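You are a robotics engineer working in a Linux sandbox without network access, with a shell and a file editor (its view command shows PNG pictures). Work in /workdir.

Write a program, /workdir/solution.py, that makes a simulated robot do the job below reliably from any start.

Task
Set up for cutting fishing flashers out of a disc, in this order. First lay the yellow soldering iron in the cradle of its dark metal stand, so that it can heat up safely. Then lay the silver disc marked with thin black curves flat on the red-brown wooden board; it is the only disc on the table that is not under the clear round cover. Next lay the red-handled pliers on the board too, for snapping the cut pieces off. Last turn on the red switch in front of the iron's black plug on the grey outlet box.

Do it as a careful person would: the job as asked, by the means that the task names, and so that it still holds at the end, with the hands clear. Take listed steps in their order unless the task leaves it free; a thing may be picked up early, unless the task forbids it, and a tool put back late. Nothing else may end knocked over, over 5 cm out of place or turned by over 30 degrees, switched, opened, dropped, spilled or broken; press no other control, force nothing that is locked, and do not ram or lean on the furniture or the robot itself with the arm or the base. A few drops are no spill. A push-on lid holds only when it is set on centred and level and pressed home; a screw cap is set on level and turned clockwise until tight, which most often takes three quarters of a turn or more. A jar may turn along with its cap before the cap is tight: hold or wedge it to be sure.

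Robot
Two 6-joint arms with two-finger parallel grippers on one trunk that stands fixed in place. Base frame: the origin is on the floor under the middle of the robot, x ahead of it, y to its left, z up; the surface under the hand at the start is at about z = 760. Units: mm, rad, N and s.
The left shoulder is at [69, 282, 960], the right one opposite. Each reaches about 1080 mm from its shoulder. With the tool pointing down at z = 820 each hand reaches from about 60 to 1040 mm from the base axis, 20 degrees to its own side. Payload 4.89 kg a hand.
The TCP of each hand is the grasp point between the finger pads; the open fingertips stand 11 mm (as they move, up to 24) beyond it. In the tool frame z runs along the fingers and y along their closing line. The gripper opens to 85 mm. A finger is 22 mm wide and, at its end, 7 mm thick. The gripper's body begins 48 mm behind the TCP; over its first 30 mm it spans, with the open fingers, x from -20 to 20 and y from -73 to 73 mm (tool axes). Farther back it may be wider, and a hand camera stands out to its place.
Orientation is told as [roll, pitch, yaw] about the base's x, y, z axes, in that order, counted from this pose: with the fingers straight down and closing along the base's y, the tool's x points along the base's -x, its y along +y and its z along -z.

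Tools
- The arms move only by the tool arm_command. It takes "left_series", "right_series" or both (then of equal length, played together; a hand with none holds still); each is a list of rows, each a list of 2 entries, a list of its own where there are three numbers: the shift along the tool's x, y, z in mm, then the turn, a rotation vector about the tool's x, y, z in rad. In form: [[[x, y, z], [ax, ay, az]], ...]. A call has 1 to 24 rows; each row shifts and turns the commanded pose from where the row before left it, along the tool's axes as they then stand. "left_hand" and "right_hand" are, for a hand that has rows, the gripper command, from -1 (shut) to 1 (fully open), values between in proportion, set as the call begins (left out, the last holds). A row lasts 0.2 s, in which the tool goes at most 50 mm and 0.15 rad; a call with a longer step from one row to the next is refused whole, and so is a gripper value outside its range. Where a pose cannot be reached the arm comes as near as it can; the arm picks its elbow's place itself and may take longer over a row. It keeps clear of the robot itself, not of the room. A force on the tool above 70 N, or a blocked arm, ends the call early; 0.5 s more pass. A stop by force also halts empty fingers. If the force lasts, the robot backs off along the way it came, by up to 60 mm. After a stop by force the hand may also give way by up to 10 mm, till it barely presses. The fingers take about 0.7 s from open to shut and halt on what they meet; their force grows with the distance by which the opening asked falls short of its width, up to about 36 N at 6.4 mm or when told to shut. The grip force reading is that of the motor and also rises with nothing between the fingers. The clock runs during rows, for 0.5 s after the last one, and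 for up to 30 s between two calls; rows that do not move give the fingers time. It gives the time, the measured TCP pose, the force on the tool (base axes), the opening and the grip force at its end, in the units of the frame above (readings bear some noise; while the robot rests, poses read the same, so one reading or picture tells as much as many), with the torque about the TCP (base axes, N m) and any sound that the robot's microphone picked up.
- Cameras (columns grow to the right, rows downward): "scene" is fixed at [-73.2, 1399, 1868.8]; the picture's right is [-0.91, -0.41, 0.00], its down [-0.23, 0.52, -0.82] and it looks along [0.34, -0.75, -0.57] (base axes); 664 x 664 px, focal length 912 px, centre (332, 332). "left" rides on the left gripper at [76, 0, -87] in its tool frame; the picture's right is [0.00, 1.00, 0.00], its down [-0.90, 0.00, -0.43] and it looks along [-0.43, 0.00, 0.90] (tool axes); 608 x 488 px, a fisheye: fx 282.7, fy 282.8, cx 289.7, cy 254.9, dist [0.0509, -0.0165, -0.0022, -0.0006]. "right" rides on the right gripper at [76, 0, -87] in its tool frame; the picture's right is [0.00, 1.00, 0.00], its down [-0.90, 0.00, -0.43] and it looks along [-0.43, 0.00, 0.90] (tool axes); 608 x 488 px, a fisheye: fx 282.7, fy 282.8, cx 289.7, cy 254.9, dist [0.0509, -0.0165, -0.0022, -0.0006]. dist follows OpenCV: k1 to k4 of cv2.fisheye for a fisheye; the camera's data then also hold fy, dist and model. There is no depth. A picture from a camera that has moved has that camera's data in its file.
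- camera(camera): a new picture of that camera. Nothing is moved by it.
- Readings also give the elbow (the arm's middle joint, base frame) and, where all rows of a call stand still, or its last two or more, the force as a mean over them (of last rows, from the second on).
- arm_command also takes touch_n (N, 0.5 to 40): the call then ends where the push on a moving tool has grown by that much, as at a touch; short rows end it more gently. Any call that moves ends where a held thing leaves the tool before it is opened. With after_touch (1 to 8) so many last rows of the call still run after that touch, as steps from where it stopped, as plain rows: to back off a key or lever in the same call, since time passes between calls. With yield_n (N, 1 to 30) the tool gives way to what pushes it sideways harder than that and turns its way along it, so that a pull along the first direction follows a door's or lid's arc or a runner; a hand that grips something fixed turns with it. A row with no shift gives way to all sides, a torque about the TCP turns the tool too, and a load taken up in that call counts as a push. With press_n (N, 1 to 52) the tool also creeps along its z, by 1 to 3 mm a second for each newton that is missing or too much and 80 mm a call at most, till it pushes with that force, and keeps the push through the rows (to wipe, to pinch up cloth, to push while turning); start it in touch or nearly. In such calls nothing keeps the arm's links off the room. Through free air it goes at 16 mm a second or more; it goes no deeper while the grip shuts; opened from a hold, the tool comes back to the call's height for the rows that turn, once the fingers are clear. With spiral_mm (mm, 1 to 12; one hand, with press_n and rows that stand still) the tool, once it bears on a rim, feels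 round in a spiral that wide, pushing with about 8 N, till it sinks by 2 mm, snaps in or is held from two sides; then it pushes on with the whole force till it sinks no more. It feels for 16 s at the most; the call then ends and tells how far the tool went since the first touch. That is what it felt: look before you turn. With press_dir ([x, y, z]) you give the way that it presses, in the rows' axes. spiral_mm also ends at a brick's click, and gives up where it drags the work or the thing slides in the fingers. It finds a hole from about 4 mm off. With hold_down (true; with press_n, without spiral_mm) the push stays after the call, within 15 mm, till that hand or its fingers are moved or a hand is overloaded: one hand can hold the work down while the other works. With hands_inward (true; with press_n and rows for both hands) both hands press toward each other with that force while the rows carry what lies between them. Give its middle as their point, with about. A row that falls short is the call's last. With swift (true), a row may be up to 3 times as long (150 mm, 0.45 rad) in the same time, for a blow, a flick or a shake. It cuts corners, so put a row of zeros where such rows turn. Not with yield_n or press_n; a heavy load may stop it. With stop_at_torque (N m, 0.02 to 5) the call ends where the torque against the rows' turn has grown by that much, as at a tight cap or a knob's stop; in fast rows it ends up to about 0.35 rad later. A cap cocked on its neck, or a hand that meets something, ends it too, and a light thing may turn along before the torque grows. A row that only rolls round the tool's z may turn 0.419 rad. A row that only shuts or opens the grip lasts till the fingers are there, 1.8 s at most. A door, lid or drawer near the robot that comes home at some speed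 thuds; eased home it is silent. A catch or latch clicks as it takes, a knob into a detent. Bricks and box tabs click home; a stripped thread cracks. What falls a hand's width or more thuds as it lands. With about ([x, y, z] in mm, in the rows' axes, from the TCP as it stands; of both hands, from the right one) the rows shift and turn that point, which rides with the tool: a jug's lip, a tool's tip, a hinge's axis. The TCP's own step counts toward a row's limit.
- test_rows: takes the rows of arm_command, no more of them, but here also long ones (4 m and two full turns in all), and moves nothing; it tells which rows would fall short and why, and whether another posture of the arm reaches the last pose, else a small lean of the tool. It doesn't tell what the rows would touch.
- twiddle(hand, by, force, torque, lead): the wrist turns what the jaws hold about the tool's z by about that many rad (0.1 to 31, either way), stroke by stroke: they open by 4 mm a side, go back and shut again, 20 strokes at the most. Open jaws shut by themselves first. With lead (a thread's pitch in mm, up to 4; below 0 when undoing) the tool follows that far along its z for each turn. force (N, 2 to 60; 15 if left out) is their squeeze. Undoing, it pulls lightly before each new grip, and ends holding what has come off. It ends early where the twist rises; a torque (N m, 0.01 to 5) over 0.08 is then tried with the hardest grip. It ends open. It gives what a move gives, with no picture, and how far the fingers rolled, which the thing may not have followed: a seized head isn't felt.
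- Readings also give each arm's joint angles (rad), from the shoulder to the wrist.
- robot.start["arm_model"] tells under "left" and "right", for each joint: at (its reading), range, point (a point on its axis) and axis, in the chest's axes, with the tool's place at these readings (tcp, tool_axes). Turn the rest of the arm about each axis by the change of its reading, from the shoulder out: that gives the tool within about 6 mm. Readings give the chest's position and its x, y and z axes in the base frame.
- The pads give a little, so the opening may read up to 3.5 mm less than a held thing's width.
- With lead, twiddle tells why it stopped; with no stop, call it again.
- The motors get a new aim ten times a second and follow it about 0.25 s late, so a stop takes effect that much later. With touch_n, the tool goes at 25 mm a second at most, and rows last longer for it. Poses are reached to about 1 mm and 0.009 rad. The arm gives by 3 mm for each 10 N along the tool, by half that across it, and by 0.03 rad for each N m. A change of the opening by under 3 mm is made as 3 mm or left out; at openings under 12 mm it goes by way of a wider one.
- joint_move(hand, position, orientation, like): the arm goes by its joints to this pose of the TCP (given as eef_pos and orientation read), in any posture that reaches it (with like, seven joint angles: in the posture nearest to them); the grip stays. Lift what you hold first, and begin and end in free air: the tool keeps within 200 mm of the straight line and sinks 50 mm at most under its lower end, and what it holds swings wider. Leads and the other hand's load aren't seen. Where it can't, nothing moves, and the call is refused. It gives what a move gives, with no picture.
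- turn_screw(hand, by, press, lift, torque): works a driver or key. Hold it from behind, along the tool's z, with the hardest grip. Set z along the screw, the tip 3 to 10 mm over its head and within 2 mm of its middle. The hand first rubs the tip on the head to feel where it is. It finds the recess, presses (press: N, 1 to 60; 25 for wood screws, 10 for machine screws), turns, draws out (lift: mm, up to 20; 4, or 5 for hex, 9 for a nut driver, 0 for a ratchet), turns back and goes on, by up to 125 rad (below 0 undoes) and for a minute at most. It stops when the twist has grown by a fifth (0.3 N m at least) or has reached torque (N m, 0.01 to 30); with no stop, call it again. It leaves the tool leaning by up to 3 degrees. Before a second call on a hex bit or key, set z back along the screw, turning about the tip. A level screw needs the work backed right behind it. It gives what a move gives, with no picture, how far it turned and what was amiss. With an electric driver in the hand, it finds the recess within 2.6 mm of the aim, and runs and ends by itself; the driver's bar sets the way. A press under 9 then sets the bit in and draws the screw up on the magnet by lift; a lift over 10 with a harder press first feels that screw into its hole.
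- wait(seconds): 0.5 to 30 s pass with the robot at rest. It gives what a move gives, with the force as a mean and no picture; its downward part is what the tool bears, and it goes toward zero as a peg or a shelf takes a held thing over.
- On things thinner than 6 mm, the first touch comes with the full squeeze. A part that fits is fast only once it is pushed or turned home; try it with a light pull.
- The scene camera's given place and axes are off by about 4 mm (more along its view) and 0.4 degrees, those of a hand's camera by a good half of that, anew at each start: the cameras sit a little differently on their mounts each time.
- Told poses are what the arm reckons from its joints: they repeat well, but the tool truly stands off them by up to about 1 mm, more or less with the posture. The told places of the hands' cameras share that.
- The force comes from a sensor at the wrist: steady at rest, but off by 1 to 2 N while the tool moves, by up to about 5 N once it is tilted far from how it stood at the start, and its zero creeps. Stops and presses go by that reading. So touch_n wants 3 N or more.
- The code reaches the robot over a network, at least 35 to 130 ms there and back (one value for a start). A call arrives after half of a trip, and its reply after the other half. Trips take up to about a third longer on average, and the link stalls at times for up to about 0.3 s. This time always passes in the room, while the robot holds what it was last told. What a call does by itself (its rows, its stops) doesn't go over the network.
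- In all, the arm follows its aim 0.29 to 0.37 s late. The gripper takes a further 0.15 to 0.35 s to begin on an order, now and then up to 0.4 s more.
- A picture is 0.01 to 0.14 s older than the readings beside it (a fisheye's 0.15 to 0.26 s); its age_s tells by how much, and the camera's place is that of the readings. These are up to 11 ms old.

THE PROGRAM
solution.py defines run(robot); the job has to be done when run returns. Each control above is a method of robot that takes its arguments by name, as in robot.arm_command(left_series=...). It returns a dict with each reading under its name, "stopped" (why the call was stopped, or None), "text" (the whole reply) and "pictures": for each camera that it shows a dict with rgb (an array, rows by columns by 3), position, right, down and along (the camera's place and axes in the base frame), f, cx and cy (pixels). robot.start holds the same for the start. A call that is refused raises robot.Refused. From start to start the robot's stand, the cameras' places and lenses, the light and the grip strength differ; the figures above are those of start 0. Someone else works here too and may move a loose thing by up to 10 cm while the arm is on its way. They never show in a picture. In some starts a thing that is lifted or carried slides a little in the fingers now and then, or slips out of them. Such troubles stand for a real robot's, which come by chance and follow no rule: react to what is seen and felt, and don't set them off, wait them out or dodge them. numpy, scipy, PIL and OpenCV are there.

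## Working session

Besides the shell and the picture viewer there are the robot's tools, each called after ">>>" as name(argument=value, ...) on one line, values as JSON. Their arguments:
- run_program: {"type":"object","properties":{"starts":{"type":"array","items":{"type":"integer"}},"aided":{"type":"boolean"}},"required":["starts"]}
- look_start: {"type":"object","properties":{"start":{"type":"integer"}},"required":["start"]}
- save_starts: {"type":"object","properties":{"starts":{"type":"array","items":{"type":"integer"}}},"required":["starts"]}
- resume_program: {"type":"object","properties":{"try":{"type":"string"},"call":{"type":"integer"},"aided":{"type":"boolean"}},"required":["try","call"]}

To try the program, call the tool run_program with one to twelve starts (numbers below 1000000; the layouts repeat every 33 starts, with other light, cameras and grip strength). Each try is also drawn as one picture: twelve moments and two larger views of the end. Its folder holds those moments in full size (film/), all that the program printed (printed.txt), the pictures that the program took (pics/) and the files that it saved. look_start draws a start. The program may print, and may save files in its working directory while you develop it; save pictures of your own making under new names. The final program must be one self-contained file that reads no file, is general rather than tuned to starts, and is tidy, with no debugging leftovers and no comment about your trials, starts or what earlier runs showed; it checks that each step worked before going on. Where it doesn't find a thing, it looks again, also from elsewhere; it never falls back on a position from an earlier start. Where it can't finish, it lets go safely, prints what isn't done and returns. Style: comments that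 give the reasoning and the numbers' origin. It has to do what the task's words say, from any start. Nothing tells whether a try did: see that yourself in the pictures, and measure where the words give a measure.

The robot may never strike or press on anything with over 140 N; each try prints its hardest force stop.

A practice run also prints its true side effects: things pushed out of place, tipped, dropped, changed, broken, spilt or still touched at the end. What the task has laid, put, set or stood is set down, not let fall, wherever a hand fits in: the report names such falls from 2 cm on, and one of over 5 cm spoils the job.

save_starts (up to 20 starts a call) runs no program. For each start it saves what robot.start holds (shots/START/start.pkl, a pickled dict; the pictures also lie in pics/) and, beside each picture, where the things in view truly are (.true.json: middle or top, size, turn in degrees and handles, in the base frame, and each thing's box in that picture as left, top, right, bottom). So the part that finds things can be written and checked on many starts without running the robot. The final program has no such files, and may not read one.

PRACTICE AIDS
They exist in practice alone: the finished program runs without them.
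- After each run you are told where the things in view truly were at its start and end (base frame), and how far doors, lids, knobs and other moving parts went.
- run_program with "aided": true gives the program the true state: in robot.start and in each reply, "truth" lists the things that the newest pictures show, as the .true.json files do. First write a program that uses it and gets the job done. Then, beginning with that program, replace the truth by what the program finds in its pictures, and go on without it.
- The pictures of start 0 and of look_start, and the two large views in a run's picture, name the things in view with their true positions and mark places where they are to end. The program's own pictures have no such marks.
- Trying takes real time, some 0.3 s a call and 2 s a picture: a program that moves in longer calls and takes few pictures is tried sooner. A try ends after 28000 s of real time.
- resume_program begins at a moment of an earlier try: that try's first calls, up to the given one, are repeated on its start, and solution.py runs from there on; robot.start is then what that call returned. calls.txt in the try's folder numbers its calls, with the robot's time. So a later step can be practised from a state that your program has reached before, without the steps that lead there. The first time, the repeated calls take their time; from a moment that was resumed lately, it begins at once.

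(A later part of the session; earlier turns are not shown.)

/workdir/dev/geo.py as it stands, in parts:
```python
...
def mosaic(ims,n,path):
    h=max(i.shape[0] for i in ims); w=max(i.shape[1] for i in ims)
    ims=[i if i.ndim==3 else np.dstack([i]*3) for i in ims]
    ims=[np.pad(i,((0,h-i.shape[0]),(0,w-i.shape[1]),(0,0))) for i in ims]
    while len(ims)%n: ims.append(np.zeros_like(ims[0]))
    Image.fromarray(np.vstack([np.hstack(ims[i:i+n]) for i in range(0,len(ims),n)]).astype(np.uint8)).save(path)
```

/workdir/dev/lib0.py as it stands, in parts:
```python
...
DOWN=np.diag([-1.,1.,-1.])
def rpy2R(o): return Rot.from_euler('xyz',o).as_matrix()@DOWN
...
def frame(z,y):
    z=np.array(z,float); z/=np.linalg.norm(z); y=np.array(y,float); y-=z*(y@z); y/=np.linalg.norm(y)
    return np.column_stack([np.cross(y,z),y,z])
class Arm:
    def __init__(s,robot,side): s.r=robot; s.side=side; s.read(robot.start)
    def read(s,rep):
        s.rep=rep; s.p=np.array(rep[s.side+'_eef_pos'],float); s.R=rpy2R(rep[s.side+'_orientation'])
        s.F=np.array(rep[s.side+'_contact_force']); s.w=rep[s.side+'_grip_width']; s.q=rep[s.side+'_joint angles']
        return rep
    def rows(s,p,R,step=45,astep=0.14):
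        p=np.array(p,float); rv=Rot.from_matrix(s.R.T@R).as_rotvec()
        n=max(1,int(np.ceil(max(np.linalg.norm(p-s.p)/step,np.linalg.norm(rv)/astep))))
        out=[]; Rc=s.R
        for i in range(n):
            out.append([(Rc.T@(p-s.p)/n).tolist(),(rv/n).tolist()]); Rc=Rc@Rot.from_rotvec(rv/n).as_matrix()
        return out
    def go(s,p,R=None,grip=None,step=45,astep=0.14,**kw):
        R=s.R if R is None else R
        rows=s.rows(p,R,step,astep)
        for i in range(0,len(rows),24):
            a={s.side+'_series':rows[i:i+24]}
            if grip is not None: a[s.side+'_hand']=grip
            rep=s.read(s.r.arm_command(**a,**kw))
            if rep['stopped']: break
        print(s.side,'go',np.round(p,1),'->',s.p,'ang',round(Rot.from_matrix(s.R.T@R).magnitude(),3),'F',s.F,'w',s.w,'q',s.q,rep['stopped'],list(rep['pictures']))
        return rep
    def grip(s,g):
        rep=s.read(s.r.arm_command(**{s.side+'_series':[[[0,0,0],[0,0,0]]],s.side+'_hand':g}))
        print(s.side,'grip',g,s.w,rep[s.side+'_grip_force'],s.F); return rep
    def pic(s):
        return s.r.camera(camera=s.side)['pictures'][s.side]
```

View /workdir/out/a.png

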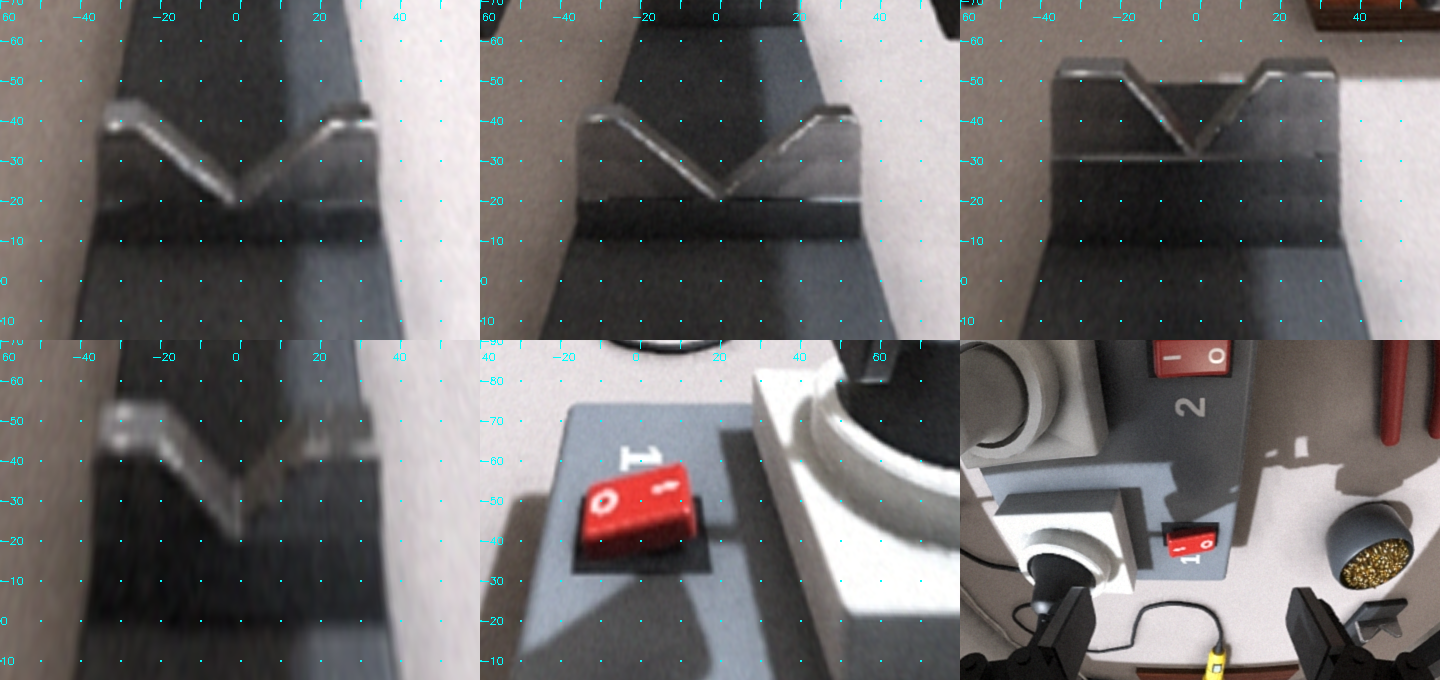

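```bash
cd /workdir
cat dev/lib0.py - > solution.py <<'E'
def T(rep,name):
    for t in rep['truth'] if isinstance(rep['truth'],list) else rep['truth']['things']:
        if t['name']==name: return t
def run(robot):
    L=Arm(robot,'left'); Rr=Arm(robot,'right')
    P={}
    st=robot.start
    off=np.array(T(st,'teak board')['centre'])-[700,335,766]
    def tr(A,name,key):
        rep=robot.camera(camera=A.side); P[key]=rep['pictures'][A.side]; t=T(rep,name); print(key,t and {k:t[k] for k in t if k in('centre','yaw','tilt','now')}); return t
    # iron
    Rg=rpy2R([0,0,-np.pi/2])
    L.go(np.array([712,70,930])+off,Rg)
    t=tr(L,'soldering iron','iron0'); c=np.array(t['centre'])
    g=c+[0,-8,6]
    L.go(g+[0,0,50],grip=0.3); L.go(g,step=15); L.grip(-1); tr(L,'soldering iron','iron1')
    L.go(g+[0,0,70],step=20); print(robot.wait(seconds=0.5)['text'][:330]); tr(L,'soldering iron','iron2')
    s=np.array([500,-12-8,797.5+6])+off
    L.go(s+[0,0,50],step=25); tr(L,'soldering iron','iron3')
    L.go(s+[0,0,8],Rot.from_rotvec([-0.12,0,0]).as_matrix()@Rg,step=15)
    L.go(s+[0,0,-8],step=2,touch_n=4); tr(L,'soldering iron','iron4')
    L.grip(0.2); L.go(L.p+[0,0,120],Rg); tr(L,'soldering iron','iron5')
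    # disc
    L.go(np.array([430,270,1000])+off,DOWN)
    t=tr(L,'marked disc','disc0'); c=np.array(t['centre'])
    az=np.radians(-120); d=np.array([np.cos(az),np.sin(az),0]); Z=np.array([0,0,1.])
    def tool(th):
        a=d*np.cos(th)-Z*np.sin(th); u=d*np.sin(th)+Z*np.cos(th); return a,u,frame(a,-u)
    L.go(c-d*120+Z*150,tool(np.pi/2)[2],grip=-0.2)
    L.go(c-d*120+Z*100,tool(0)[2])
    L.go(c-d*120,tool(0)[2],step=25); tr(L,'marked disc','disc1')
    L.go(c-d*(60-22+24),tool(0)[2],step=12); tr(L,'marked disc','disc2')
    P['sc1']=robot.camera(camera='scene')['pictures']['scene']
    L.grip(-1); tr(L,'marked disc','disc3')
    L.go(L.p+[0,0,25],step=10); tr(L,'marked disc','disc4')
    goal=np.array([680,405,772])+off
    L.go(goal-d*62+Z*100,step=25); tr(L,'marked disc','disc5')
    th=np.radians(36); a,u,R=tool(th)
    far=goal+d*60
    L.go(far+Z*25-a*122,R,step=20,astep=0.1)
    L.go(far+Z*2-a*122,R,step=10); tr(L,'marked disc','disc6')
    L.grip(-0.4); tr(L,'marked disc','disc7')
    tip=goal-d*42+Z*3   # outer corner of lower fingertip
    L.go(tip-a*23+u*(12.7+8),R,step=6); tr(L,'marked disc','disc8')
    P['sc2']=robot.camera(camera='scene')['pictures']['scene']
    th=np.radians(50); a,u,R=tool(th)
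    L.go(tip-d*10-a*23+u*(12.7+8),R,step=6,astep=0.05); tr(L,'marked disc','disc9')
    L.go(L.p-d*30,step=6); tr(L,'marked disc','disc10')
    L.go(L.p+Z*120,tool(np.pi/2)[2]); L.go(L.p+[0,100,80],DOWN,grip=1); tr(L,'marked disc','disc11')
    # pliers
    Rr.go(np.array([630,-393,930])+off,DOWN)
    t=tr(Rr,'pliers','pl0'); c=np.array(t['centre']); yw=np.radians(t['yaw']); e=np.array([np.cos(yw),np.sin(yw),0])
    Rg=frame(-Z,np.cross(e,Z)); 
    if Rg[:,0]@e<0: Rg=frame(-Z,-np.cross(e,Z))
    g=c-e*12; g[2]=760+23
    Rr.go(g+Z*60,Rg,grip=0.8); tr(Rr,'pliers','pl1'); Rr.go(g,Rg,step=15); Rr.grip(-1); tr(Rr,'pliers','pl2')
    Rr.go(g+Z*90,step=20);  print(robot.wait(seconds=0.5)['text'][330:700]); tr(Rr,'pliers','pl3')
    goal=np.array([650,235,772+23])+off
    Rr.go(goal+Z*78,step=30); tr(Rr,'pliers','pl4')
    Rr.go(goal+Z*10,step=20); Rr.go(goal-Z*5,step=2,touch_n=4); Rr.grip(0.6); Rr.go(Rr.p+Z*130); tr(Rr,'pliers','pl5')
    # switch
    sw=np.array([751,-247,808])+off
    R=rpy2R([0,-0.35,0]); edge=R@np.array([11,0,24.])
    Rr.go(sw+[8,0,110]-edge,R,grip=-1); tr(Rr,'first outlet switch','sw0')
    Rr.go(sw+[8,0,10]-edge,R,step=25); tr(Rr,'first outlet switch','sw1')
    Rr.go(sw+[8,0,-5]-edge,R,step=2,touch_n=3)
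    for i in range(8):
        rep=Rr.go(Rr.p-Z*2.5,R); print([l for l in rep['text'].split('\n') if 'ound' in l or 'click' in l], list(rep)[-6:])
        if abs(Rr.F[2])>30: break
    Rr.go(Rr.p+Z*110); tr(Rr,'first outlet switch','sw2')
    pickle.dump(P,open('P.pkl','wb'))
E
sed -i "s/,'q',s.q,rep\['stopped'\],list(rep\['pictures'\]))/,'q',np.round(s.q,1).tolist(),rep['stopped'])/; 1a np.set_printoptions(suppress=True)" solution.py dev/lib0.py
```

```text
(no output)
```

>>> run_program(starts=[0], aided=true)

```text
start 0: the program ran to its end; ended at 96 s after 80 calls; force stops 0; side effects: none; picture: runs/005_start0/film.png
truly, at the start (base frame, mm): soldering iron middle [712.0, 103.0, 782.0], turned -90.0 degrees; iron stand cradle top [500.0, -10.0, 784.0], turned -90.0 degrees; marked disc middle [410.0, 270.0, 847.0], turned -90.0 degrees; teak board middle [700.0, 335.0, 766.0], turned -90.0 degrees; pliers middle [623.0, -393.0, 768.0], turned -72.0 degrees; first outlet switch middle [751.0, -247.0, 802.0], turned to -14.0 degrees (shut -14.0, open 14.0); brass wool middle [605.0, -215.0, 785.0], turned -70.0 degrees; tip cleaner pot middle [605.0, -215.0, 779.0], turned -70.0 degrees; iron stand middle [500.0, 0.0, 787.0], turned -90.0 degrees; second outlet switch middle [751.0, -350.0, 802.0], turned to -14.0 degrees (shut -14.0, open 14.0); fume fan switch middle [960.0, 270.0, 916.0], turned to -14.0 degrees (shut -14.0, open 14.0); bead jar lid middle [410.0, 270.0, 839.0], turned -90.0 degrees; dusty carbon filter middle [919.0, 310.0, 854.0], turned -90.0 degrees; soldering iron plug middle [825.0, -247.0, 827.0], turned -90.0 degrees; fishing line spool middle [966.0, 420.0, 1300.0], turned -71.0 degrees; fume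 fan plug middle [825.0, -350.0, 827.0], turned -90.0 degrees
truly, at the end (base frame, mm): soldering iron middle [500.0, -13.0, 801.0], turned -90.0 degrees; iron stand cradle top [500.0, -10.0, 784.0], turned -90.0 degrees; marked disc middle [676.0, 398.0, 773.0], turned -90.0 degrees; teak board middle [700.0, 335.0, 766.0], turned -90.0 degrees; pliers middle [616.0, -335.0, 768.0], turned -77.0 degrees; first outlet switch middle [753.0, -247.0, 802.0], turned to 14.0 degrees (shut -14.0, open 14.0); soldering iron plug middle [825.0, -247.0, 827.0], turned -90.0 degrees; fume fan plug middle [825.0, -350.0, 827.0], turned -90.0 degrees; soldering iron cord middle [782.0, -161.0, 793.0]; second outlet switch middle [751.0, -350.0, 802.0], turned to -14.0 degrees (shut -14.0, open 14.0); brass wool middle [605.0, -213.0, 785.0], turned -69.0 degrees; tip cleaner pot middle [604.0, -211.0, 779.0], turned -69.0 degrees; spindle cover middle [765.0, 635.0, 788.0], turned -90.0 degrees; third outlet switch middle [751.0, -453.0, 802.0], turned to -14.0 degrees (shut -14.0, open 14.0); spare disc middle [765.0, 635.0, 771.0], turned -16.0 degrees; spare disc middle [765.0, 635.0, 770.0], turned -53.0 degrees
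truly, parts that move: first outlet switch turns from -14 (shut) to 14 (open) degrees: -14 at the start, -14 to 14 on the way, 14 at the end; second outlet switch turns from -14 (shut) to 14 (open) degrees: -14 at the start, -14 to -14 on the way, -14 at the end; fume fan switch turns from -14 (shut) to 14 (open) degrees: -14 at the start, -14 to -14 on the way, -14 at the end; third outlet switch turns from -14 (shut) to 14 (open) degrees: -14 at the start, -14 to -14 on the way, -14 at the end; right tackle box latch turns from 0 (shut) to 80 (open) degrees: -0 at the start, -0 to -0 on the way, -0 at the end
5] ang 0.006 F [ 0.5 -0.2  0.9] w 0.0 q [0.1, 0.6, 0.0, 1.7, 2.7, 1.6, 0.1] stopped in row 8 (right hand): the force on the tool changed by as much as was asked; the commanded pose now lies on the row's line, as far along as the tool got
right go [ 761.2 -246.6  831. ] -> [ 761.3 -246.7  833.5] ang 0.009 F [-0.3 -0.5  2.8] w 0.0 q [0.1, 0.6, 0.0, 1.7, 2.7, 1.6, 0.1] None
[] ['right_elbow', "right joints allow a turn about the tool's z of", 'chest position', 'chest axes', 'truth', 'pictures']
right go [ 761.3 -246.7  831. ] -> [ 762.4 -246.7  832.7] ang 0.003 F [1.4 0.4 6.3] w 0.0 q [0.1, 0.6, 0.0, 1.7, 2.7, 1.6, 0.1] None
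[] ['right_elbow', "right joints allow a turn about the tool's z of", 'chest position', 'chest axes', 'truth', 'pictures']
right go [ 762.4 -246.7  830.2] -> [ 761.5 -247.4  829.8] ang 0.004 F [1.7 1.5 6.6] w 0.0 q [0.1, 0.6, 0.0, 1.7, 2.7, 1.6, 0.1] None
['heard: click'] ["right joints allow a turn about the tool's z of", 'chest position', 'chest axes', 'heard', 'truth', 'pictures']
right go [ 761.5 -247.4  827.3] -> [ 761.5 -247.4  829.8] ang 0.005 F [ 1.1  1.4 11.2] w 0.0 q [0.1, 0.6, 0.0, 1.7, 2.7, 1.6, 0.1] None
[] ['right_elbow', "right joints allow a turn about the tool's z of", 'chest position', 'chest axes', 'truth', 'pictures']
right go [ 761.5 -247.4  827.3] -> [ 761.7 -247.3  829.8] ang 0.004 F [-0.2  0.7 16.8] w 0.0 q [0.1, 0.6, 0.0, 1.7, 2.7, 1.6, 0.1] None
[] ['right_elbow', "right joints allow a turn about the tool's z of", 'chest position', 'chest axes', 'truth', 'pictures']
right go [ 761.7 -247.3  827.3] -> [ 761.6 -247.5  829.8] ang 0.006 F [-1.7  1.6 20.4] w 0.0 q [0.1, 0.6, 0.0, 1.7, 2.7, 1.6, 0.1] None
[] ['right_elbow', "right joints allow a turn about the tool's z of", 'chest position', 'chest axes', 'truth', 'pictures']
right go [ 761.6 -247.5  827.3] -> [ 761.6 -247.3  829.7] ang 0.004 F [-2.2  0.4 26.2] w 0.0 q [0.1, 0.6, 0.0, 1.7, 2.7, 1.6, 0.1] None
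[] ['right_elbow', "right joints allow a turn about the tool's z of", 'chest position', 'chest axes', 'truth', 'pictures']
right go [ 761.6 -247.3  827.2] -> [ 761.6 -247.3  829.7] ang 0.001 F [-2.9  0.2 30.5] w 0.0 q [0.1, 0.6, 0.0, 1.7, 2.7, 1.6, 0.1] None
[] ['right_elbow', "right joints allow a turn about the tool's z of", 'chest position', 'chest axes', 'truth', 'pictures']
right go [ 761.6 -247.3  939.7] -> [ 761.8 -247.3  923.5] ang 0.012 F [ 0.8  0.7 -1.1] w 0.0 q [0.1, 0.5, 0.0, 1.6, 2.5, 1.6, 0.1] None
sw2 {'centre': [753.0, -247.0, 802.0], 'now': 14.0}
```

```bash
cd /workdir; cut -c1-230 runs/005_start0/printed.txt | grep -v -E "orientation|joint angles|elbow|^chest" | sed 's/ang 0.00[0-9] //' | head -95
```

```text
left go [712.  70. 930.] -> [711.8  70.1 929.6] F [-0.3 -0.4  0.2] w 85.3 q [0.3, 0.6, 0.0, 1.3, 1.9, 1.6, -1.3] None
iron0 {'centre': [712.0, 103.0, 782.0], 'yaw': -90.0, 'tilt': 7}
left go [712.  95. 838.] -> [711.6  94.9 838.6] F [0.1 0.  0.5] w 55.2 q [0.3, 0.7, 0.0, 1.4, 2.1, 1.6, -1.3] None
left go [712.  95. 788.] -> [712.8  95.5 787.8] F [-0.4 -0.1  0.4] w 55.2 q [0.3, 0.8, 0.0, 1.4, 2.2, 1.6, -1.3] None
left grip -1 26.5 35.7 [ 0.  -0.3  0.2]
iron1 {'centre': [713.0, 103.0, 782.0], 'yaw': -90.0, 'tilt': 7}
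left go [712.  95. 858.] -> [711.5  94.2 858. ] ang 0.0 F [ 0.  -0.1 -1.5] w 26.5 q [0.3, 0.7, 0.0, 1.4, 2.1, 1.6, -1.3] None
clock: 11.1
left_eef_pos: [711.6, 94.2, 857.9]
left_contact_force: [-0.2, -0.5, -1.3]
left_mean force: [-0.29, -0.26, -1.37]
left_torque: [0.08, -0.02, -0.02]
left_grip_width: 26.5
left_grip_force: 35.6
iron2 {'centre': [712.0, 102.0, 852.0], 'yaw': -90.0, 'tilt': 7}
left go [500.  -20.  853.5] -> [500.  -20.2 853.6] ang 0.0 F [-0.3  0.1 -1.3] w 26.5 q [0.6, 0.5, 0.0, 1.7, 2.2, 1.6, -1.0] None
iron3 {'centre': [501.0, -12.0, 847.0], 'yaw': -90.0, 'tilt': 7}
left go [500.  -20.  811.5] -> [500.9 -20.2 811.6] F [-0.1 -0.4 -0.5] w 26.5 q [0.5, 0.5, 0.0, 1.8, 2.4, 1.5, -1.0] None
left go [500.  -20.  795.5] -> [500.5 -19.9 809. ] F [-0.6  0.2 -0.6] w 26.5 q [0.5, 0.5, 0.0, 1.8, 2.4, 1.5, -1.0] stopped in row 4 (left hand): the force on the tool changed by as much as was asked; the commanded pose 
iron4 {'centre': [501.0, -13.0, 802.0], 'yaw': -90.0, 'tilt': 2}
left grip 0.2 51.2 0.0 [-0.9  0.2  0.4]
left go [500.5 -20.  929.4] -> [500.8 -19.6 930.1] ang 0.012 F [ 0.1  0.  -0.2] w 51.2 q [0.6, 0.4, 0.0, 1.7, 2.1, 1.6, -1.0] None
iron5 {'centre': [500.0, -13.0, 801.0], 'yaw': -90.0, 'tilt': 5}
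left go [ 430.  270. 1000.] -> [ 430.6  270.5 1000.8] F [-0.3 -0.4  0.2] w 51.2 q [0.0, -0.2, 0.0, 2.1, 1.9, 1.6, 0.0] None
disc0 {'centre': [410.0, 270.0, 847.0], 'yaw': -90.0, 'tilt': 0}
left go [470.  373.9 997. ] -> [470.9 374.2 997.4] F [ 0.  -0.3  0.4] w 34.0 q [-0.2, -0.2, 0.0, 2.1, 1.9, 1.6, -0.7] None
left go [470.  373.9 947. ] -> [469.3 373.7 947.3] F [-4.1  3.2  4.3] w 34.0 q [-0.5, 0.6, 0.0, 1.7, 0.7, 1.1, -1.6] None
left go [470.  373.9 847. ] -> [469.1 373.7 846.2] F [-3.3  3.   4.6] w 34.0 q [-0.5, 0.8, 0.0, 1.7, 0.9, 1.1, -1.6] None
disc1 {'centre': [410.0, 270.0, 847.0], 'yaw': -90.0, 'tilt': 0}
left go [441.  323.7 847. ] -> [441.7 323.6 846.8] F [-3.9  3.1  4. ] w 34.0 q [-0.5, 0.7, 0.0, 1.8, 1.0, 1.0, -1.6] None
disc2 {'centre': [410.0, 270.0, 847.0], 'yaw': -90.0, 'tilt': 0}
left grip -1 1.3 28.4 [-3.7  2.9  4.2]
disc3 {'centre': [410.0, 270.0, 847.0], 'yaw': -90.0, 'tilt': 0}
left go [440.9 323.4 872. ] -> [441.6 323.9 872.1] F [-3.7  2.7  3.7] w 1.3 q [-0.5, 0.7, 0.0, 1.8, 0.9, 1.0, -1.6] None
disc4 {'centre': [411.0, 270.0, 872.0], 'yaw': -90.0, 'tilt': 0}
left go [711.  458.7 872. ] -> [710.6 459.5 870.9] ang 0.0 F [-4.1  2.7  4.4] w 1.3 q [-0.5, 1.4, 0.0, 0.4, 0.2, 1.0, -1.6] None
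disc5 {'centre': [680.0, 406.0, 871.0], 'yaw': -90.0, 'tilt': 0}
left go [699.4 438.5 868.7] -> [699.1 438.6 869. ] F [-3.   2.   2.1] w 1.3 q [-0.4, 0.9, 0.0, 1.1, 1.1, 1.1, -1.2] None
left go [699.4 438.5 845.7] -> [699.2 438.3 845. ] F [-3.3  1.6  2.2] w 1.3 q [-0.4, 0.9, 0.0, 1.1, 1.2, 1.1, -1.2] None
disc6 {'centre': [674.0, 395.0, 809.0], 'yaw': -84.0, 'tilt': 36}
left grip -0.4 26.0 0.1 [-3.6  1.8  2.3]
disc7 {'centre': [676.0, 398.0, 803.0], 'yaw': -86.0, 'tilt': 30}
left go [704.2 447.  805.3] -> [704.7 447.2 805.9] F [-3.6  1.8  2.4] w 26.0 q [-0.4, 0.9, 0.0, 1.1, 1.2, 1.1, -1.2] None
disc8 {'centre': [677.0, 399.0, 782.0], 'yaw': -89.0, 'tilt': 9}
left go [705.5 449.1 805.9] -> [704.9 448.5 806. ] F [-3.3  1.6  1. ] w 26.0 q [-0.4, 0.8, 0.0, 1.3, 1.5, 1.2, -1.0] None
disc9 {'centre': [676.0, 398.0, 780.0], 'yaw': -89.0, 'tilt': 7}
left go [719.9 474.5 806. ] -> [720.  475.6 805.7] ang 0.0 F [-3.3  1.2  1.5] w 26.0 q [-0.4, 0.9, 0.0, 1.2, 1.5, 1.2, -1.1] None
disc10 {'centre': [676.0, 398.0, 773.0], 'yaw': -90.0, 'tilt': 0}
left go [720.  475.6 925.7] -> [720.  475.5 926.2] F [-0.4  0.1 -0.3] w 26.0 q [-0.3, 0.5, 0.0, 1.5, 2.0, 1.6, -0.8] None
left go [ 720.   575.5 1006.2] -> [ 719.9  574.9 1006.3] F [ 0.  -0.2 -0.1] w 85.3 q [-0.4, 0.4, 0.0, 1.4, 1.8, 1.6, -0.4] None
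disc11 {'centre': [676.0, 398.0, 773.0], 'yaw': -90.0, 'tilt': 0}
right go [ 630. -393.  930.] -> [ 630.3 -393.7  929.6] F [-0.1 -0.1 -0.1] w 85.3 q [-0.2, 0.3, 0.0, 1.8, 2.1, 1.6, -0.2] None
pl0 {'centre': [623.0, -393.0, 768.0], 'yaw': -72.0, 'tilt': 1}
right go [ 619.3 -381.6  843. ] -> [ 619.3 -381.2  843.4] F [-0.5 -0.7  0.2] w 77.3 q [-0.2, 0.4, 0.0, 1.9, 2.3, 1.6, -2.1] None
pl1 {'centre': [623.0, -393.0, 768.0], 'yaw': -72.0, 'tilt': 1}
right go [ 619.3 -381.6  783. ] -> [ 619.2 -381.6  782.7] F [-0.4  0.1  0.3] w 77.3 q [-0.2, 0.5, 0.0, 2.0, 2.5, 1.6, -2.1] None
right grip -1 52.7 36.1 [-0.6 -0.4  2.1]
pl2 {'centre': [615.0, -395.0, 768.0], 'yaw': -74.0, 'tilt': 1}
right go [ 619.3 -381.6  873. ] -> [ 618.7 -381.2  872.7] F [ 0.  -0.4 -3. ] w 52.7 q [-0.2, 0.3, 0.0, 1.9, 2.3, 1.6, -2.1] None
 490.0, 1342.9]
right_eef_pos: [618.7, -381.2, 872.4]
right_contact_force: [-0.2, -0.1, -3.2]
right_mean force: [0.01, -0.34, -3.1]
right_torque: [0.02, -0.03, -0.02]
right_grip_width: 52.7
right_grip_force: 36.1
pl3 {'centre': [615.0, -395.0, 857.0], 'yaw': -74.0, 'tilt': 1}
right go [650. 235. 873.] -> [ 624.5 -269.9  872.4] F [ 0.2 -0.6 -0.8] w 0.0 q [0.0, 0.4, 0.0, 1.9, 2.2, 1.6, -1.9] stopped in row 4 (right hand): the held thing left the tool; the commanded pose is now the measured one
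pl4 {'centre': [616.0, -335.0, 768.0], 'yaw': -77.0, 'tilt': 1}
right go [650. 235. 805.] -> [649.5 235.5 805. ] F [-0.3 -1.  -0.2] w 0.0 q [0.7, 1.2, 0.0, 0.6, 1.8, 1.6, -1.2] None
right go [650. 235. 790.] -> [649.3 234.9 795.1] F [-1.5 -1.3  4.4] w 0.0 q [0.7, 1.2, 0.0, 0.7, 1.8, 1.6, -1.2] stopped in row 8 (right hand): the force on the tool changed by as much as was asked; the commanded pose no
right grip 0.6 68.5 0.0 [-0.3  0.2  0.1]
right go [649.3 234.8 925. ] -> [650.2 235.  924.4] ang 0.0 F [-0.1 -0.3 -1. ] w 68.5 q [0.7, 1.1, 0.0, 0.4, 1.5, 1.6, -1.2] None
pl5 {'centre': [616.0, -335.0, 768.0], 'yaw': -77.0, 'tilt': 1}
right go [ 761.1 -247.   944.3] -> [ 760.8 -247.7  945.2] F [ 0.1  0.8 -0.9] w 0.0 q [0.1, 0.5, 0.0, 1.6, 2.5, 1.6, 0.1] None
sw0 {'centre': [751.0, -247.0, 802.0], 'now': -14.0}
right go [ 761.1 -247.   844.3] -> [ 761.3 -246.8  843.4] F [-0.2  0.4 -0.7] w 0.0 q [0.1, 0.6, 0.0, 1.7, 2.7, 1.6, 0.1] None
sw1 {'centre': [751.0, -247.0, 802.0], 'now': -14.0}
right go [ 761.1 -247.   829.3] -> [ 761.2 -246.6  833.5] F [ 0.5 -0.2  0.9] w 0.0 q [0.1, 0.6, 0.0, 1.7, 2.7, 1.6, 0.1] stopped in row 8 (right hand): the force on the tool changed by as much as was asked; the commanded
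right go [ 761.2 -246.6  831. ] -> [ 761.3 -246.7  833.5] F [-0.3 -0.5  2.8] w 0.0 q [0.1, 0.6, 0.0, 1.7, 2.7, 1.6, 0.1] None
right go [ 761.3 -246.7  831. ] -> [ 762.4 -246.7  832.7] F [1.4 0.4 6.3] w 0.0 q [0.1, 0.6, 0.0, 1.7, 2.7, 1.6, 0.1] None
right go [ 762.4 -246.7  830.2] -> [ 761.5 -247.4  829.8] F [1.7 1.5 6.6] w 0.0 q [0.1, 0.6, 0.0, 1.7, 2.7, 1.6, 0.1] None
['heard: click'] ["right joints allow a turn about the tool's z of", 'chest position', 'chest axes', 'heard', 'truth', 'pictures']
right go [ 761.5 -247.4  827.3] -> [ 761.5 -247.4  829.8] F [ 1.1  1.4 11.2] w 0.0 q [0.1, 0.6, 0.0, 1.7, 2.7, 1.6, 0.1] None
right go [ 761.5 -247.4  827.3] -> [ 761.7 -247.3  829.8] F [-0.2  0.7 16.8] w 0.0 q [0.1, 0.6, 0.0, 1.7, 2.7, 1.6, 0.1] None
right go [ 761.7 -247.3  827.3] -> [ 761.6 -247.5  829.8] F [-1.7  1.6 20.4] w 0.0 q [0.1, 0.6, 0.0, 1.7, 2.7, 1.6, 0.1] None
right go [ 761.6 -247.5  827.3] -> [ 761.6 -247.3  829.7] F [-2.2  0.4 26.2] w 0.0 q [0.1, 0.6, 0.0, 1.7, 2.7, 1.6, 0.1] None
right go [ 761.6 -247.3  827.2] -> [ 761.6 -247.3  829.7] F [-2.9  0.2 30.5] w 0.0 q [0.1, 0.6, 0.0, 1.7, 2.7, 1.6, 0.1] None
right go [ 761.6 -247.3  939.7] -> [ 761.8 -247.3  923.5] ang 0.012 F [ 0.8  0.7 -1.1] w 0.0 q [0.1, 0.5, 0.0, 1.6, 2.5, 1.6, 0.1] None
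sw2 {'centre': [753.0, -247.0, 802.0], 'now': 14.0}
```

View /workdir/runs/005_start0/film.png

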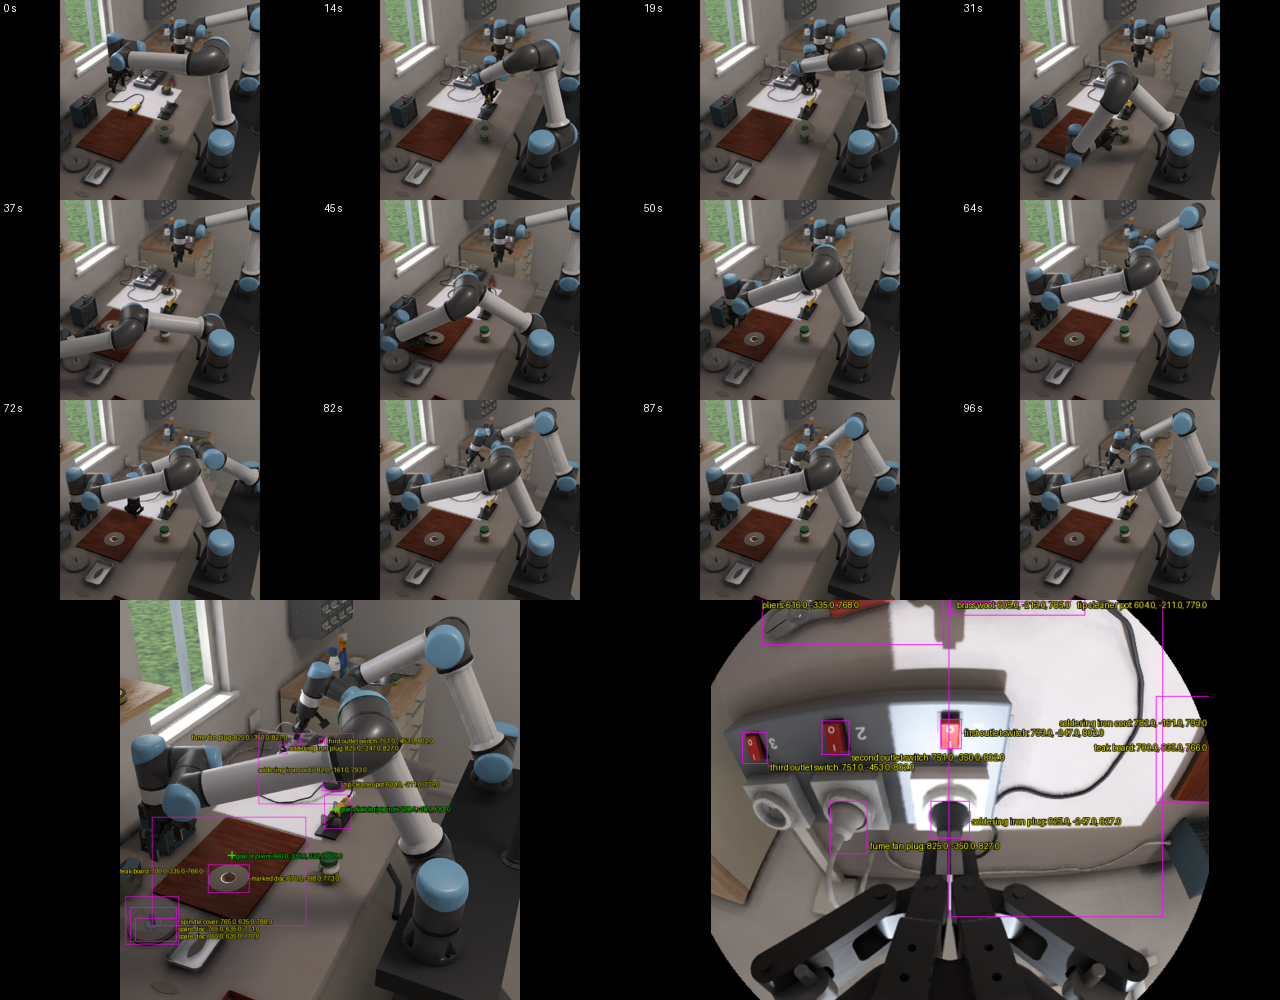

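```bash
cd /workdir; python3 - <<'E'
import sys; sys.path.insert(0,'dev')
from geo import *; import pickle
P=pickle.load(open('runs/005_start0/P.pkl','rb'))
ks=['iron1','iron3','iron4','iron5','disc1','disc2','disc4','disc8','disc11','pl1','pl2','sw1']
mosaic([cv2.resize(P[k]['rgb'],None,fx=.78,fy=.78,interpolation=cv2.INTER_AREA) for k in ks],4,'out/a.png')
E
ls runs/005_start0/film
```

```text
00_0s.png
01_14s.png
02_19s.png
03_31s.png
04_37s.png
05_45s.png
06_50s.png
07_64s.png
08_72s.png
09_82s.png
10_87s.png
11_96s.png
```

View /workdir/out/a.png

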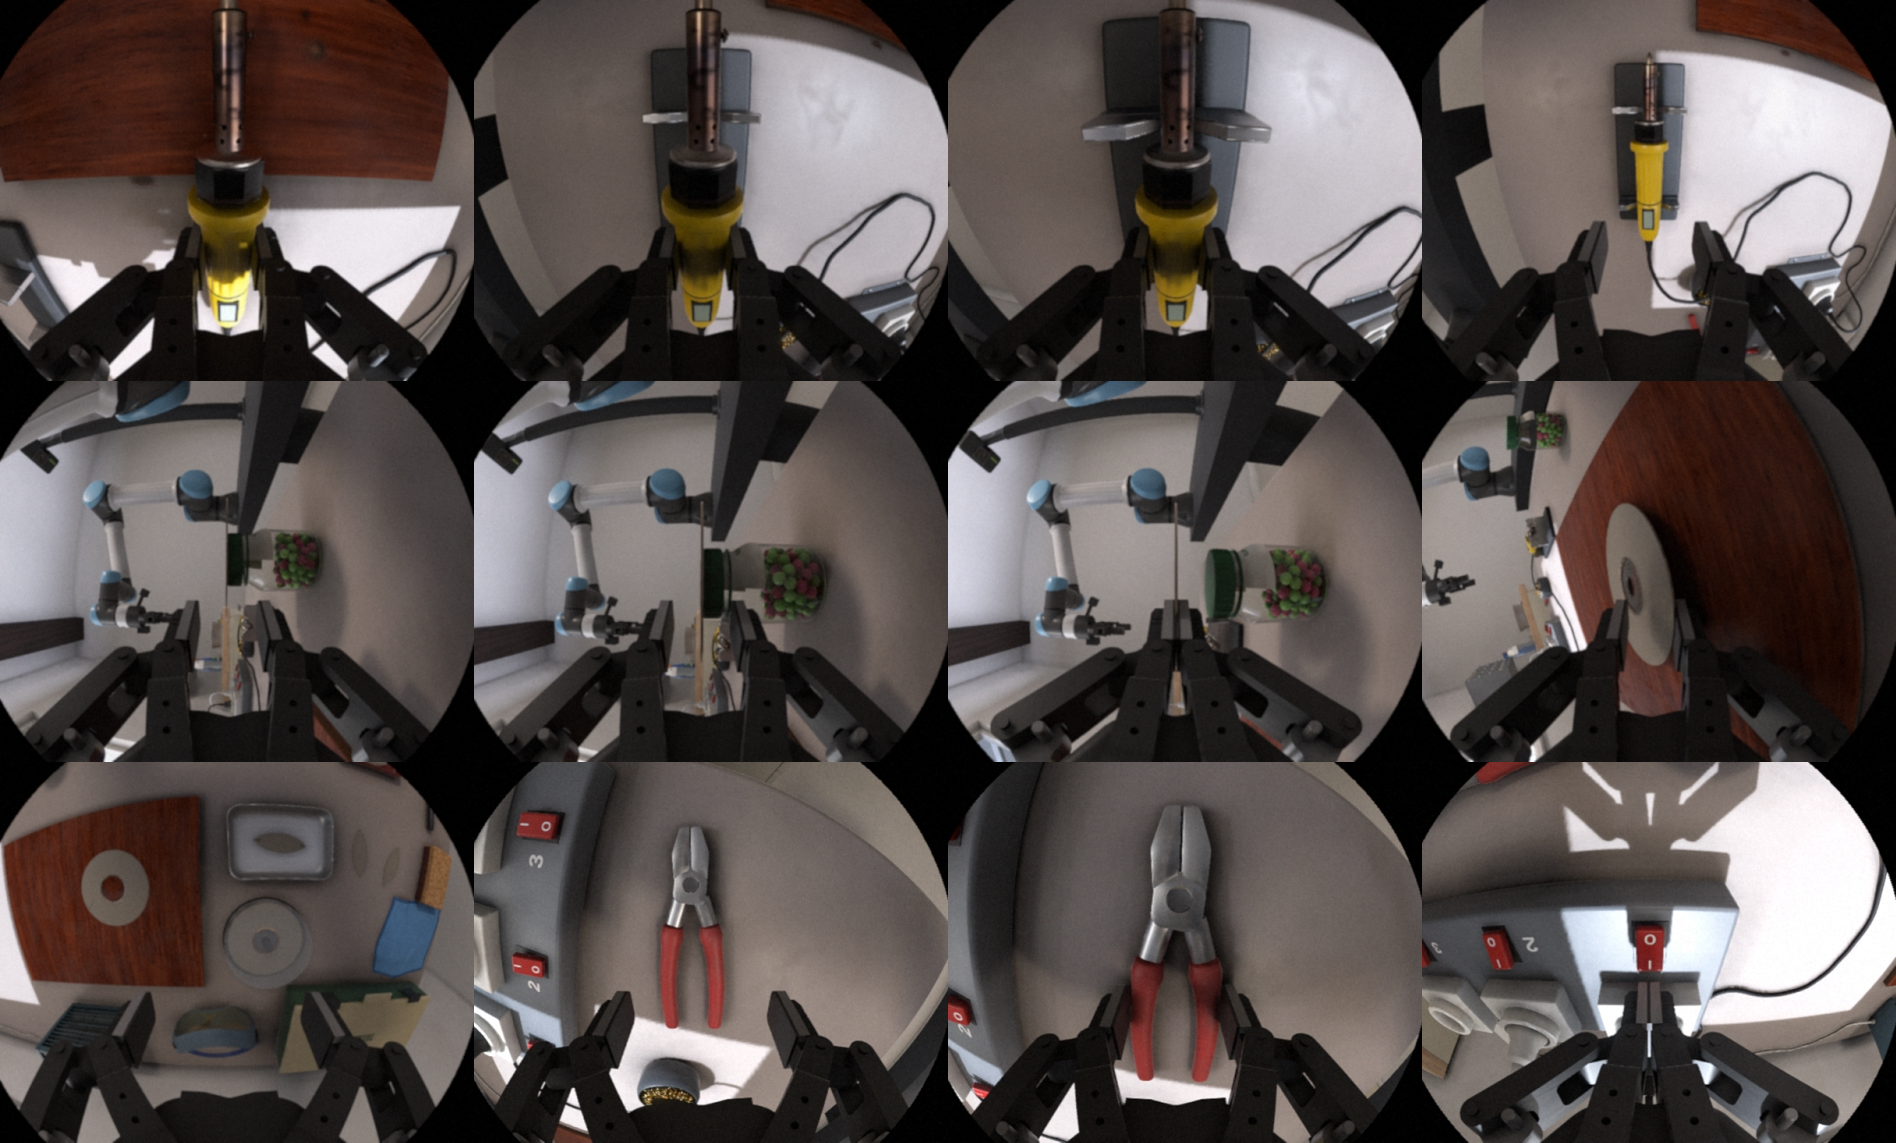

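```bash
cd /workdir
python3 - <<'E'
s=open('/workdir/dev/lib0.py').read()
s=s.replace("s.read(robot.start)","s.read(robot.start); s.ap=s.p.copy(); s.aR=s.R.copy()")
s=s.replace("rv=Rot.from_matrix(s.R.T@R).as_rotvec()","rv=Rot.from_matrix(s.aR.T@R).as_rotvec()").replace("np.linalg.norm(p-s.p)/step","np.linalg.norm(p-s.ap)/step").replace("Rc=s.R","Rc=s.aR").replace("Rc.T@(p-s.p)","Rc.T@(p-s.ap)").replace("R=s.R if R is None","R=s.aR if R is None")
s=s.replace("        print(s.side,'go'","        s.ap,s.aR=(s.p.copy(),s.R.copy()) if rep['stopped'] else (np.array(p,float),R)\n        if rep['stopped'] and 'changed' not in rep['stopped'] or rep.get('heard') or np.linalg.norm(s.p-s.ap)>4: print(rep['clock'],rep.get('heard'),s.side,'go'")
s=s.replace("print(s.side,'grip',g,s.w,rep[s.side+'_grip_force'],s.F); return rep","return rep")
open('/workdir/dev/lib0.py','w').write(s)
E
cat dev/lib0.py - > solution.py <<'E'
def T(rep,name):
    for t in rep['truth'] if isinstance(rep['truth'],list) else rep['truth']['things']:
        if t['name']==name: return t
Z=np.array([0,0,1.])
class Lost(Exception): pass
def run(robot):
    L=Arm(robot,'left'); Rr=Arm(robot,'right')
    P={}
    st=robot.start
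    off=np.array(T(st,'teak board')['centre'])-[700,335,766]
    def tr(A,name,key):
        rep=robot.camera(camera=A.side); pic=rep['pictures'][A.side]; pic['truth']=rep['truth']; pic['tcp']=(A.p,A.R,A.w); P[key]=pic; t=T(rep,name)
        if t and 'yaw' in t: print(' ',key,rep['clock'],np.array(t['centre'])-off,t['yaw'],t['tilt'],'inhand',np.round(A.R.T@(t['centre']-A.p)),A.w)
        return t
    def carry(A,*a,**k):
        rep=A.go(*a,**k)
        if rep['stopped'] and 'left the tool' in rep['stopped']: raise Lost
    def view(A,pt,h,yaw=0,pitch=0.3):
        R=rpy2R([0,pitch,yaw]); A.go(np.array(pt)+Z*h-R@np.array([76,0,-87]),R,grip=1)
    view(L,[620,260,760],440,0,0.2); tr(L,'teak board','svL')
    view(Rr,[660,-280,760],440,0,0.2); tr(Rr,'pliers','svR')
    try:
        view(L,np.array([500,0,760])+off,260); t=tr(L,'iron stand','stand')
        view(L,np.array([700,103,760])+off,260)
        t=tr(L,'soldering iron','iron0'); c=np.array(t['centre']); yw=np.radians(t['yaw']); e=-np.array([np.cos(yw),np.sin(yw),0])
        Rg=frame(-Z,np.cross(-Z,e))
        g=c-e*8+Z*6
        L.go(g+Z*70,Rg,grip=0.3); t=tr(L,'soldering iron','iron0b'); c=np.array(t['centre']); g=c-e*8+Z*6
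        L.go(g+Z*40); L.go(g,step=15); L.grip(-1)
        carry(L,g+Z*60,step=20); t=tr(L,'soldering iron','iron2')
        s=np.array([500,-13-8,801+6])+off
        carry(L,s+Z*45,step=25); tr(L,'soldering iron','iron3'); t=T({'truth':P['iron3']['truth']},'iron stand')
        if t: s=np.array(t['centre'])+[0,-21,20]
        carry(L,s+Z*45,step=25);carry(L,s+Z*8,step=15)
        carry(L,s-Z*8,step=2,touch_n=4)
        L.grip(0.2)
    except Lost: print('LOST iron')
    L.go(L.p+Z*130); tr(L,'soldering iron','iron5')
    try:
        view(L,np.array([410,270,847])+off,220)
        t=tr(L,'marked disc','disc0'); c=np.array(t['centre'])
        az=np.radians(-120); d=np.array([np.cos(az),np.sin(az),0])
        def tool(th):
            a=d*np.cos(th)-Z*np.sin(th); u=d*np.sin(th)+Z*np.cos(th); return a,u,frame(a,-u)
        L.go(c-d*120+Z*150,tool(np.pi/2)[2],grip=-0.2)
        L.go(c-d*120+Z*100,tool(0)[2])
        L.go(c-d*120+Z*30,tool(0)[2],step=25); t=tr(L,'marked disc','disc1'); c=np.array(t['centre'])
        L.go(c-d*120)
        L.go(c-d*(60-22+24),tool(0)[2],step=12)
        L.grip(-1)
        carry(L,L.p+Z*20,step=10); tr(L,'marked disc','disc4')
        goal=np.array([660,405,772])+off
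        th=np.radians(36); a,u,R=tool(th)
        far=goal+d*60
        carry(L,far+Z*25-a*122,R,step=20,astep=0.1); tr(L,'marked disc','disc5')
        carry(L,far+Z*2-a*122,R,step=10); tr(L,'marked disc','disc6')
        L.grip(-0.4)
        tip=goal-d*42+Z*3   # outer corner of lower fingertip
        L.go(tip-a*23+u*(12.7+8),R,step=6)
        th=np.radians(50); a,u,R=tool(th)
        L.go(tip-d*10-a*23+u*(12.7+8),R,step=6,astep=0.05)
        L.go(L.p-d*30,step=6)
    except Lost: print('LOST disc')
    L.go(L.p+Z*120,tool(np.pi/2)[2]); view(L,np.array([620,380,772])+off,330); tr(L,'marked disc','disc11')
    L.go([450,480,1050],DOWN)
    try:
        view(Rr,np.array([623,-393,760])+off,260)
        t=tr(Rr,'pliers','pl0'); c=np.array(t['centre']); yw=np.radians(t['yaw']-2); e=np.array([np.cos(yw),np.sin(yw),0])
        Rg=frame(-Z,np.cross(-Z,e))
        g=c-e*12+np.cross(Z,e)*7; g[2]=760+21
        Rr.go(g+Z*70,Rg,grip=0.8); t=tr(Rr,'pliers','pl1'); g[:2]+=(np.array(t['centre'])-c)[:2]; Rr.go(g+Z*60); Rr.go(g,Rg,step=15); Rr.grip(-1); tr(Rr,'pliers','pl2')
        carry(Rr,g+Z*90,step=20); tr(Rr,'pliers','pl3')
        goal=np.array([650,235,772+21])+off
        carry(Rr,goal+Z*78,step=30); tr(Rr,'pliers','pl4')
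        carry(Rr,goal+Z*10,step=20); carry(Rr,goal-Z*5,step=2,touch_n=5); Rr.grip(0.7)
    except Lost: print('LOST pliers')
    Rr.go(Rr.p+Z*140,grip=1); tr(Rr,'pliers','pl5')
    view(Rr,np.array([751,-247,800])+off,230); tr(Rr,'first outlet switch','sw0')
    pickle.dump(P,open('P.pkl','wb'))
E
```

```text
(no output)
```

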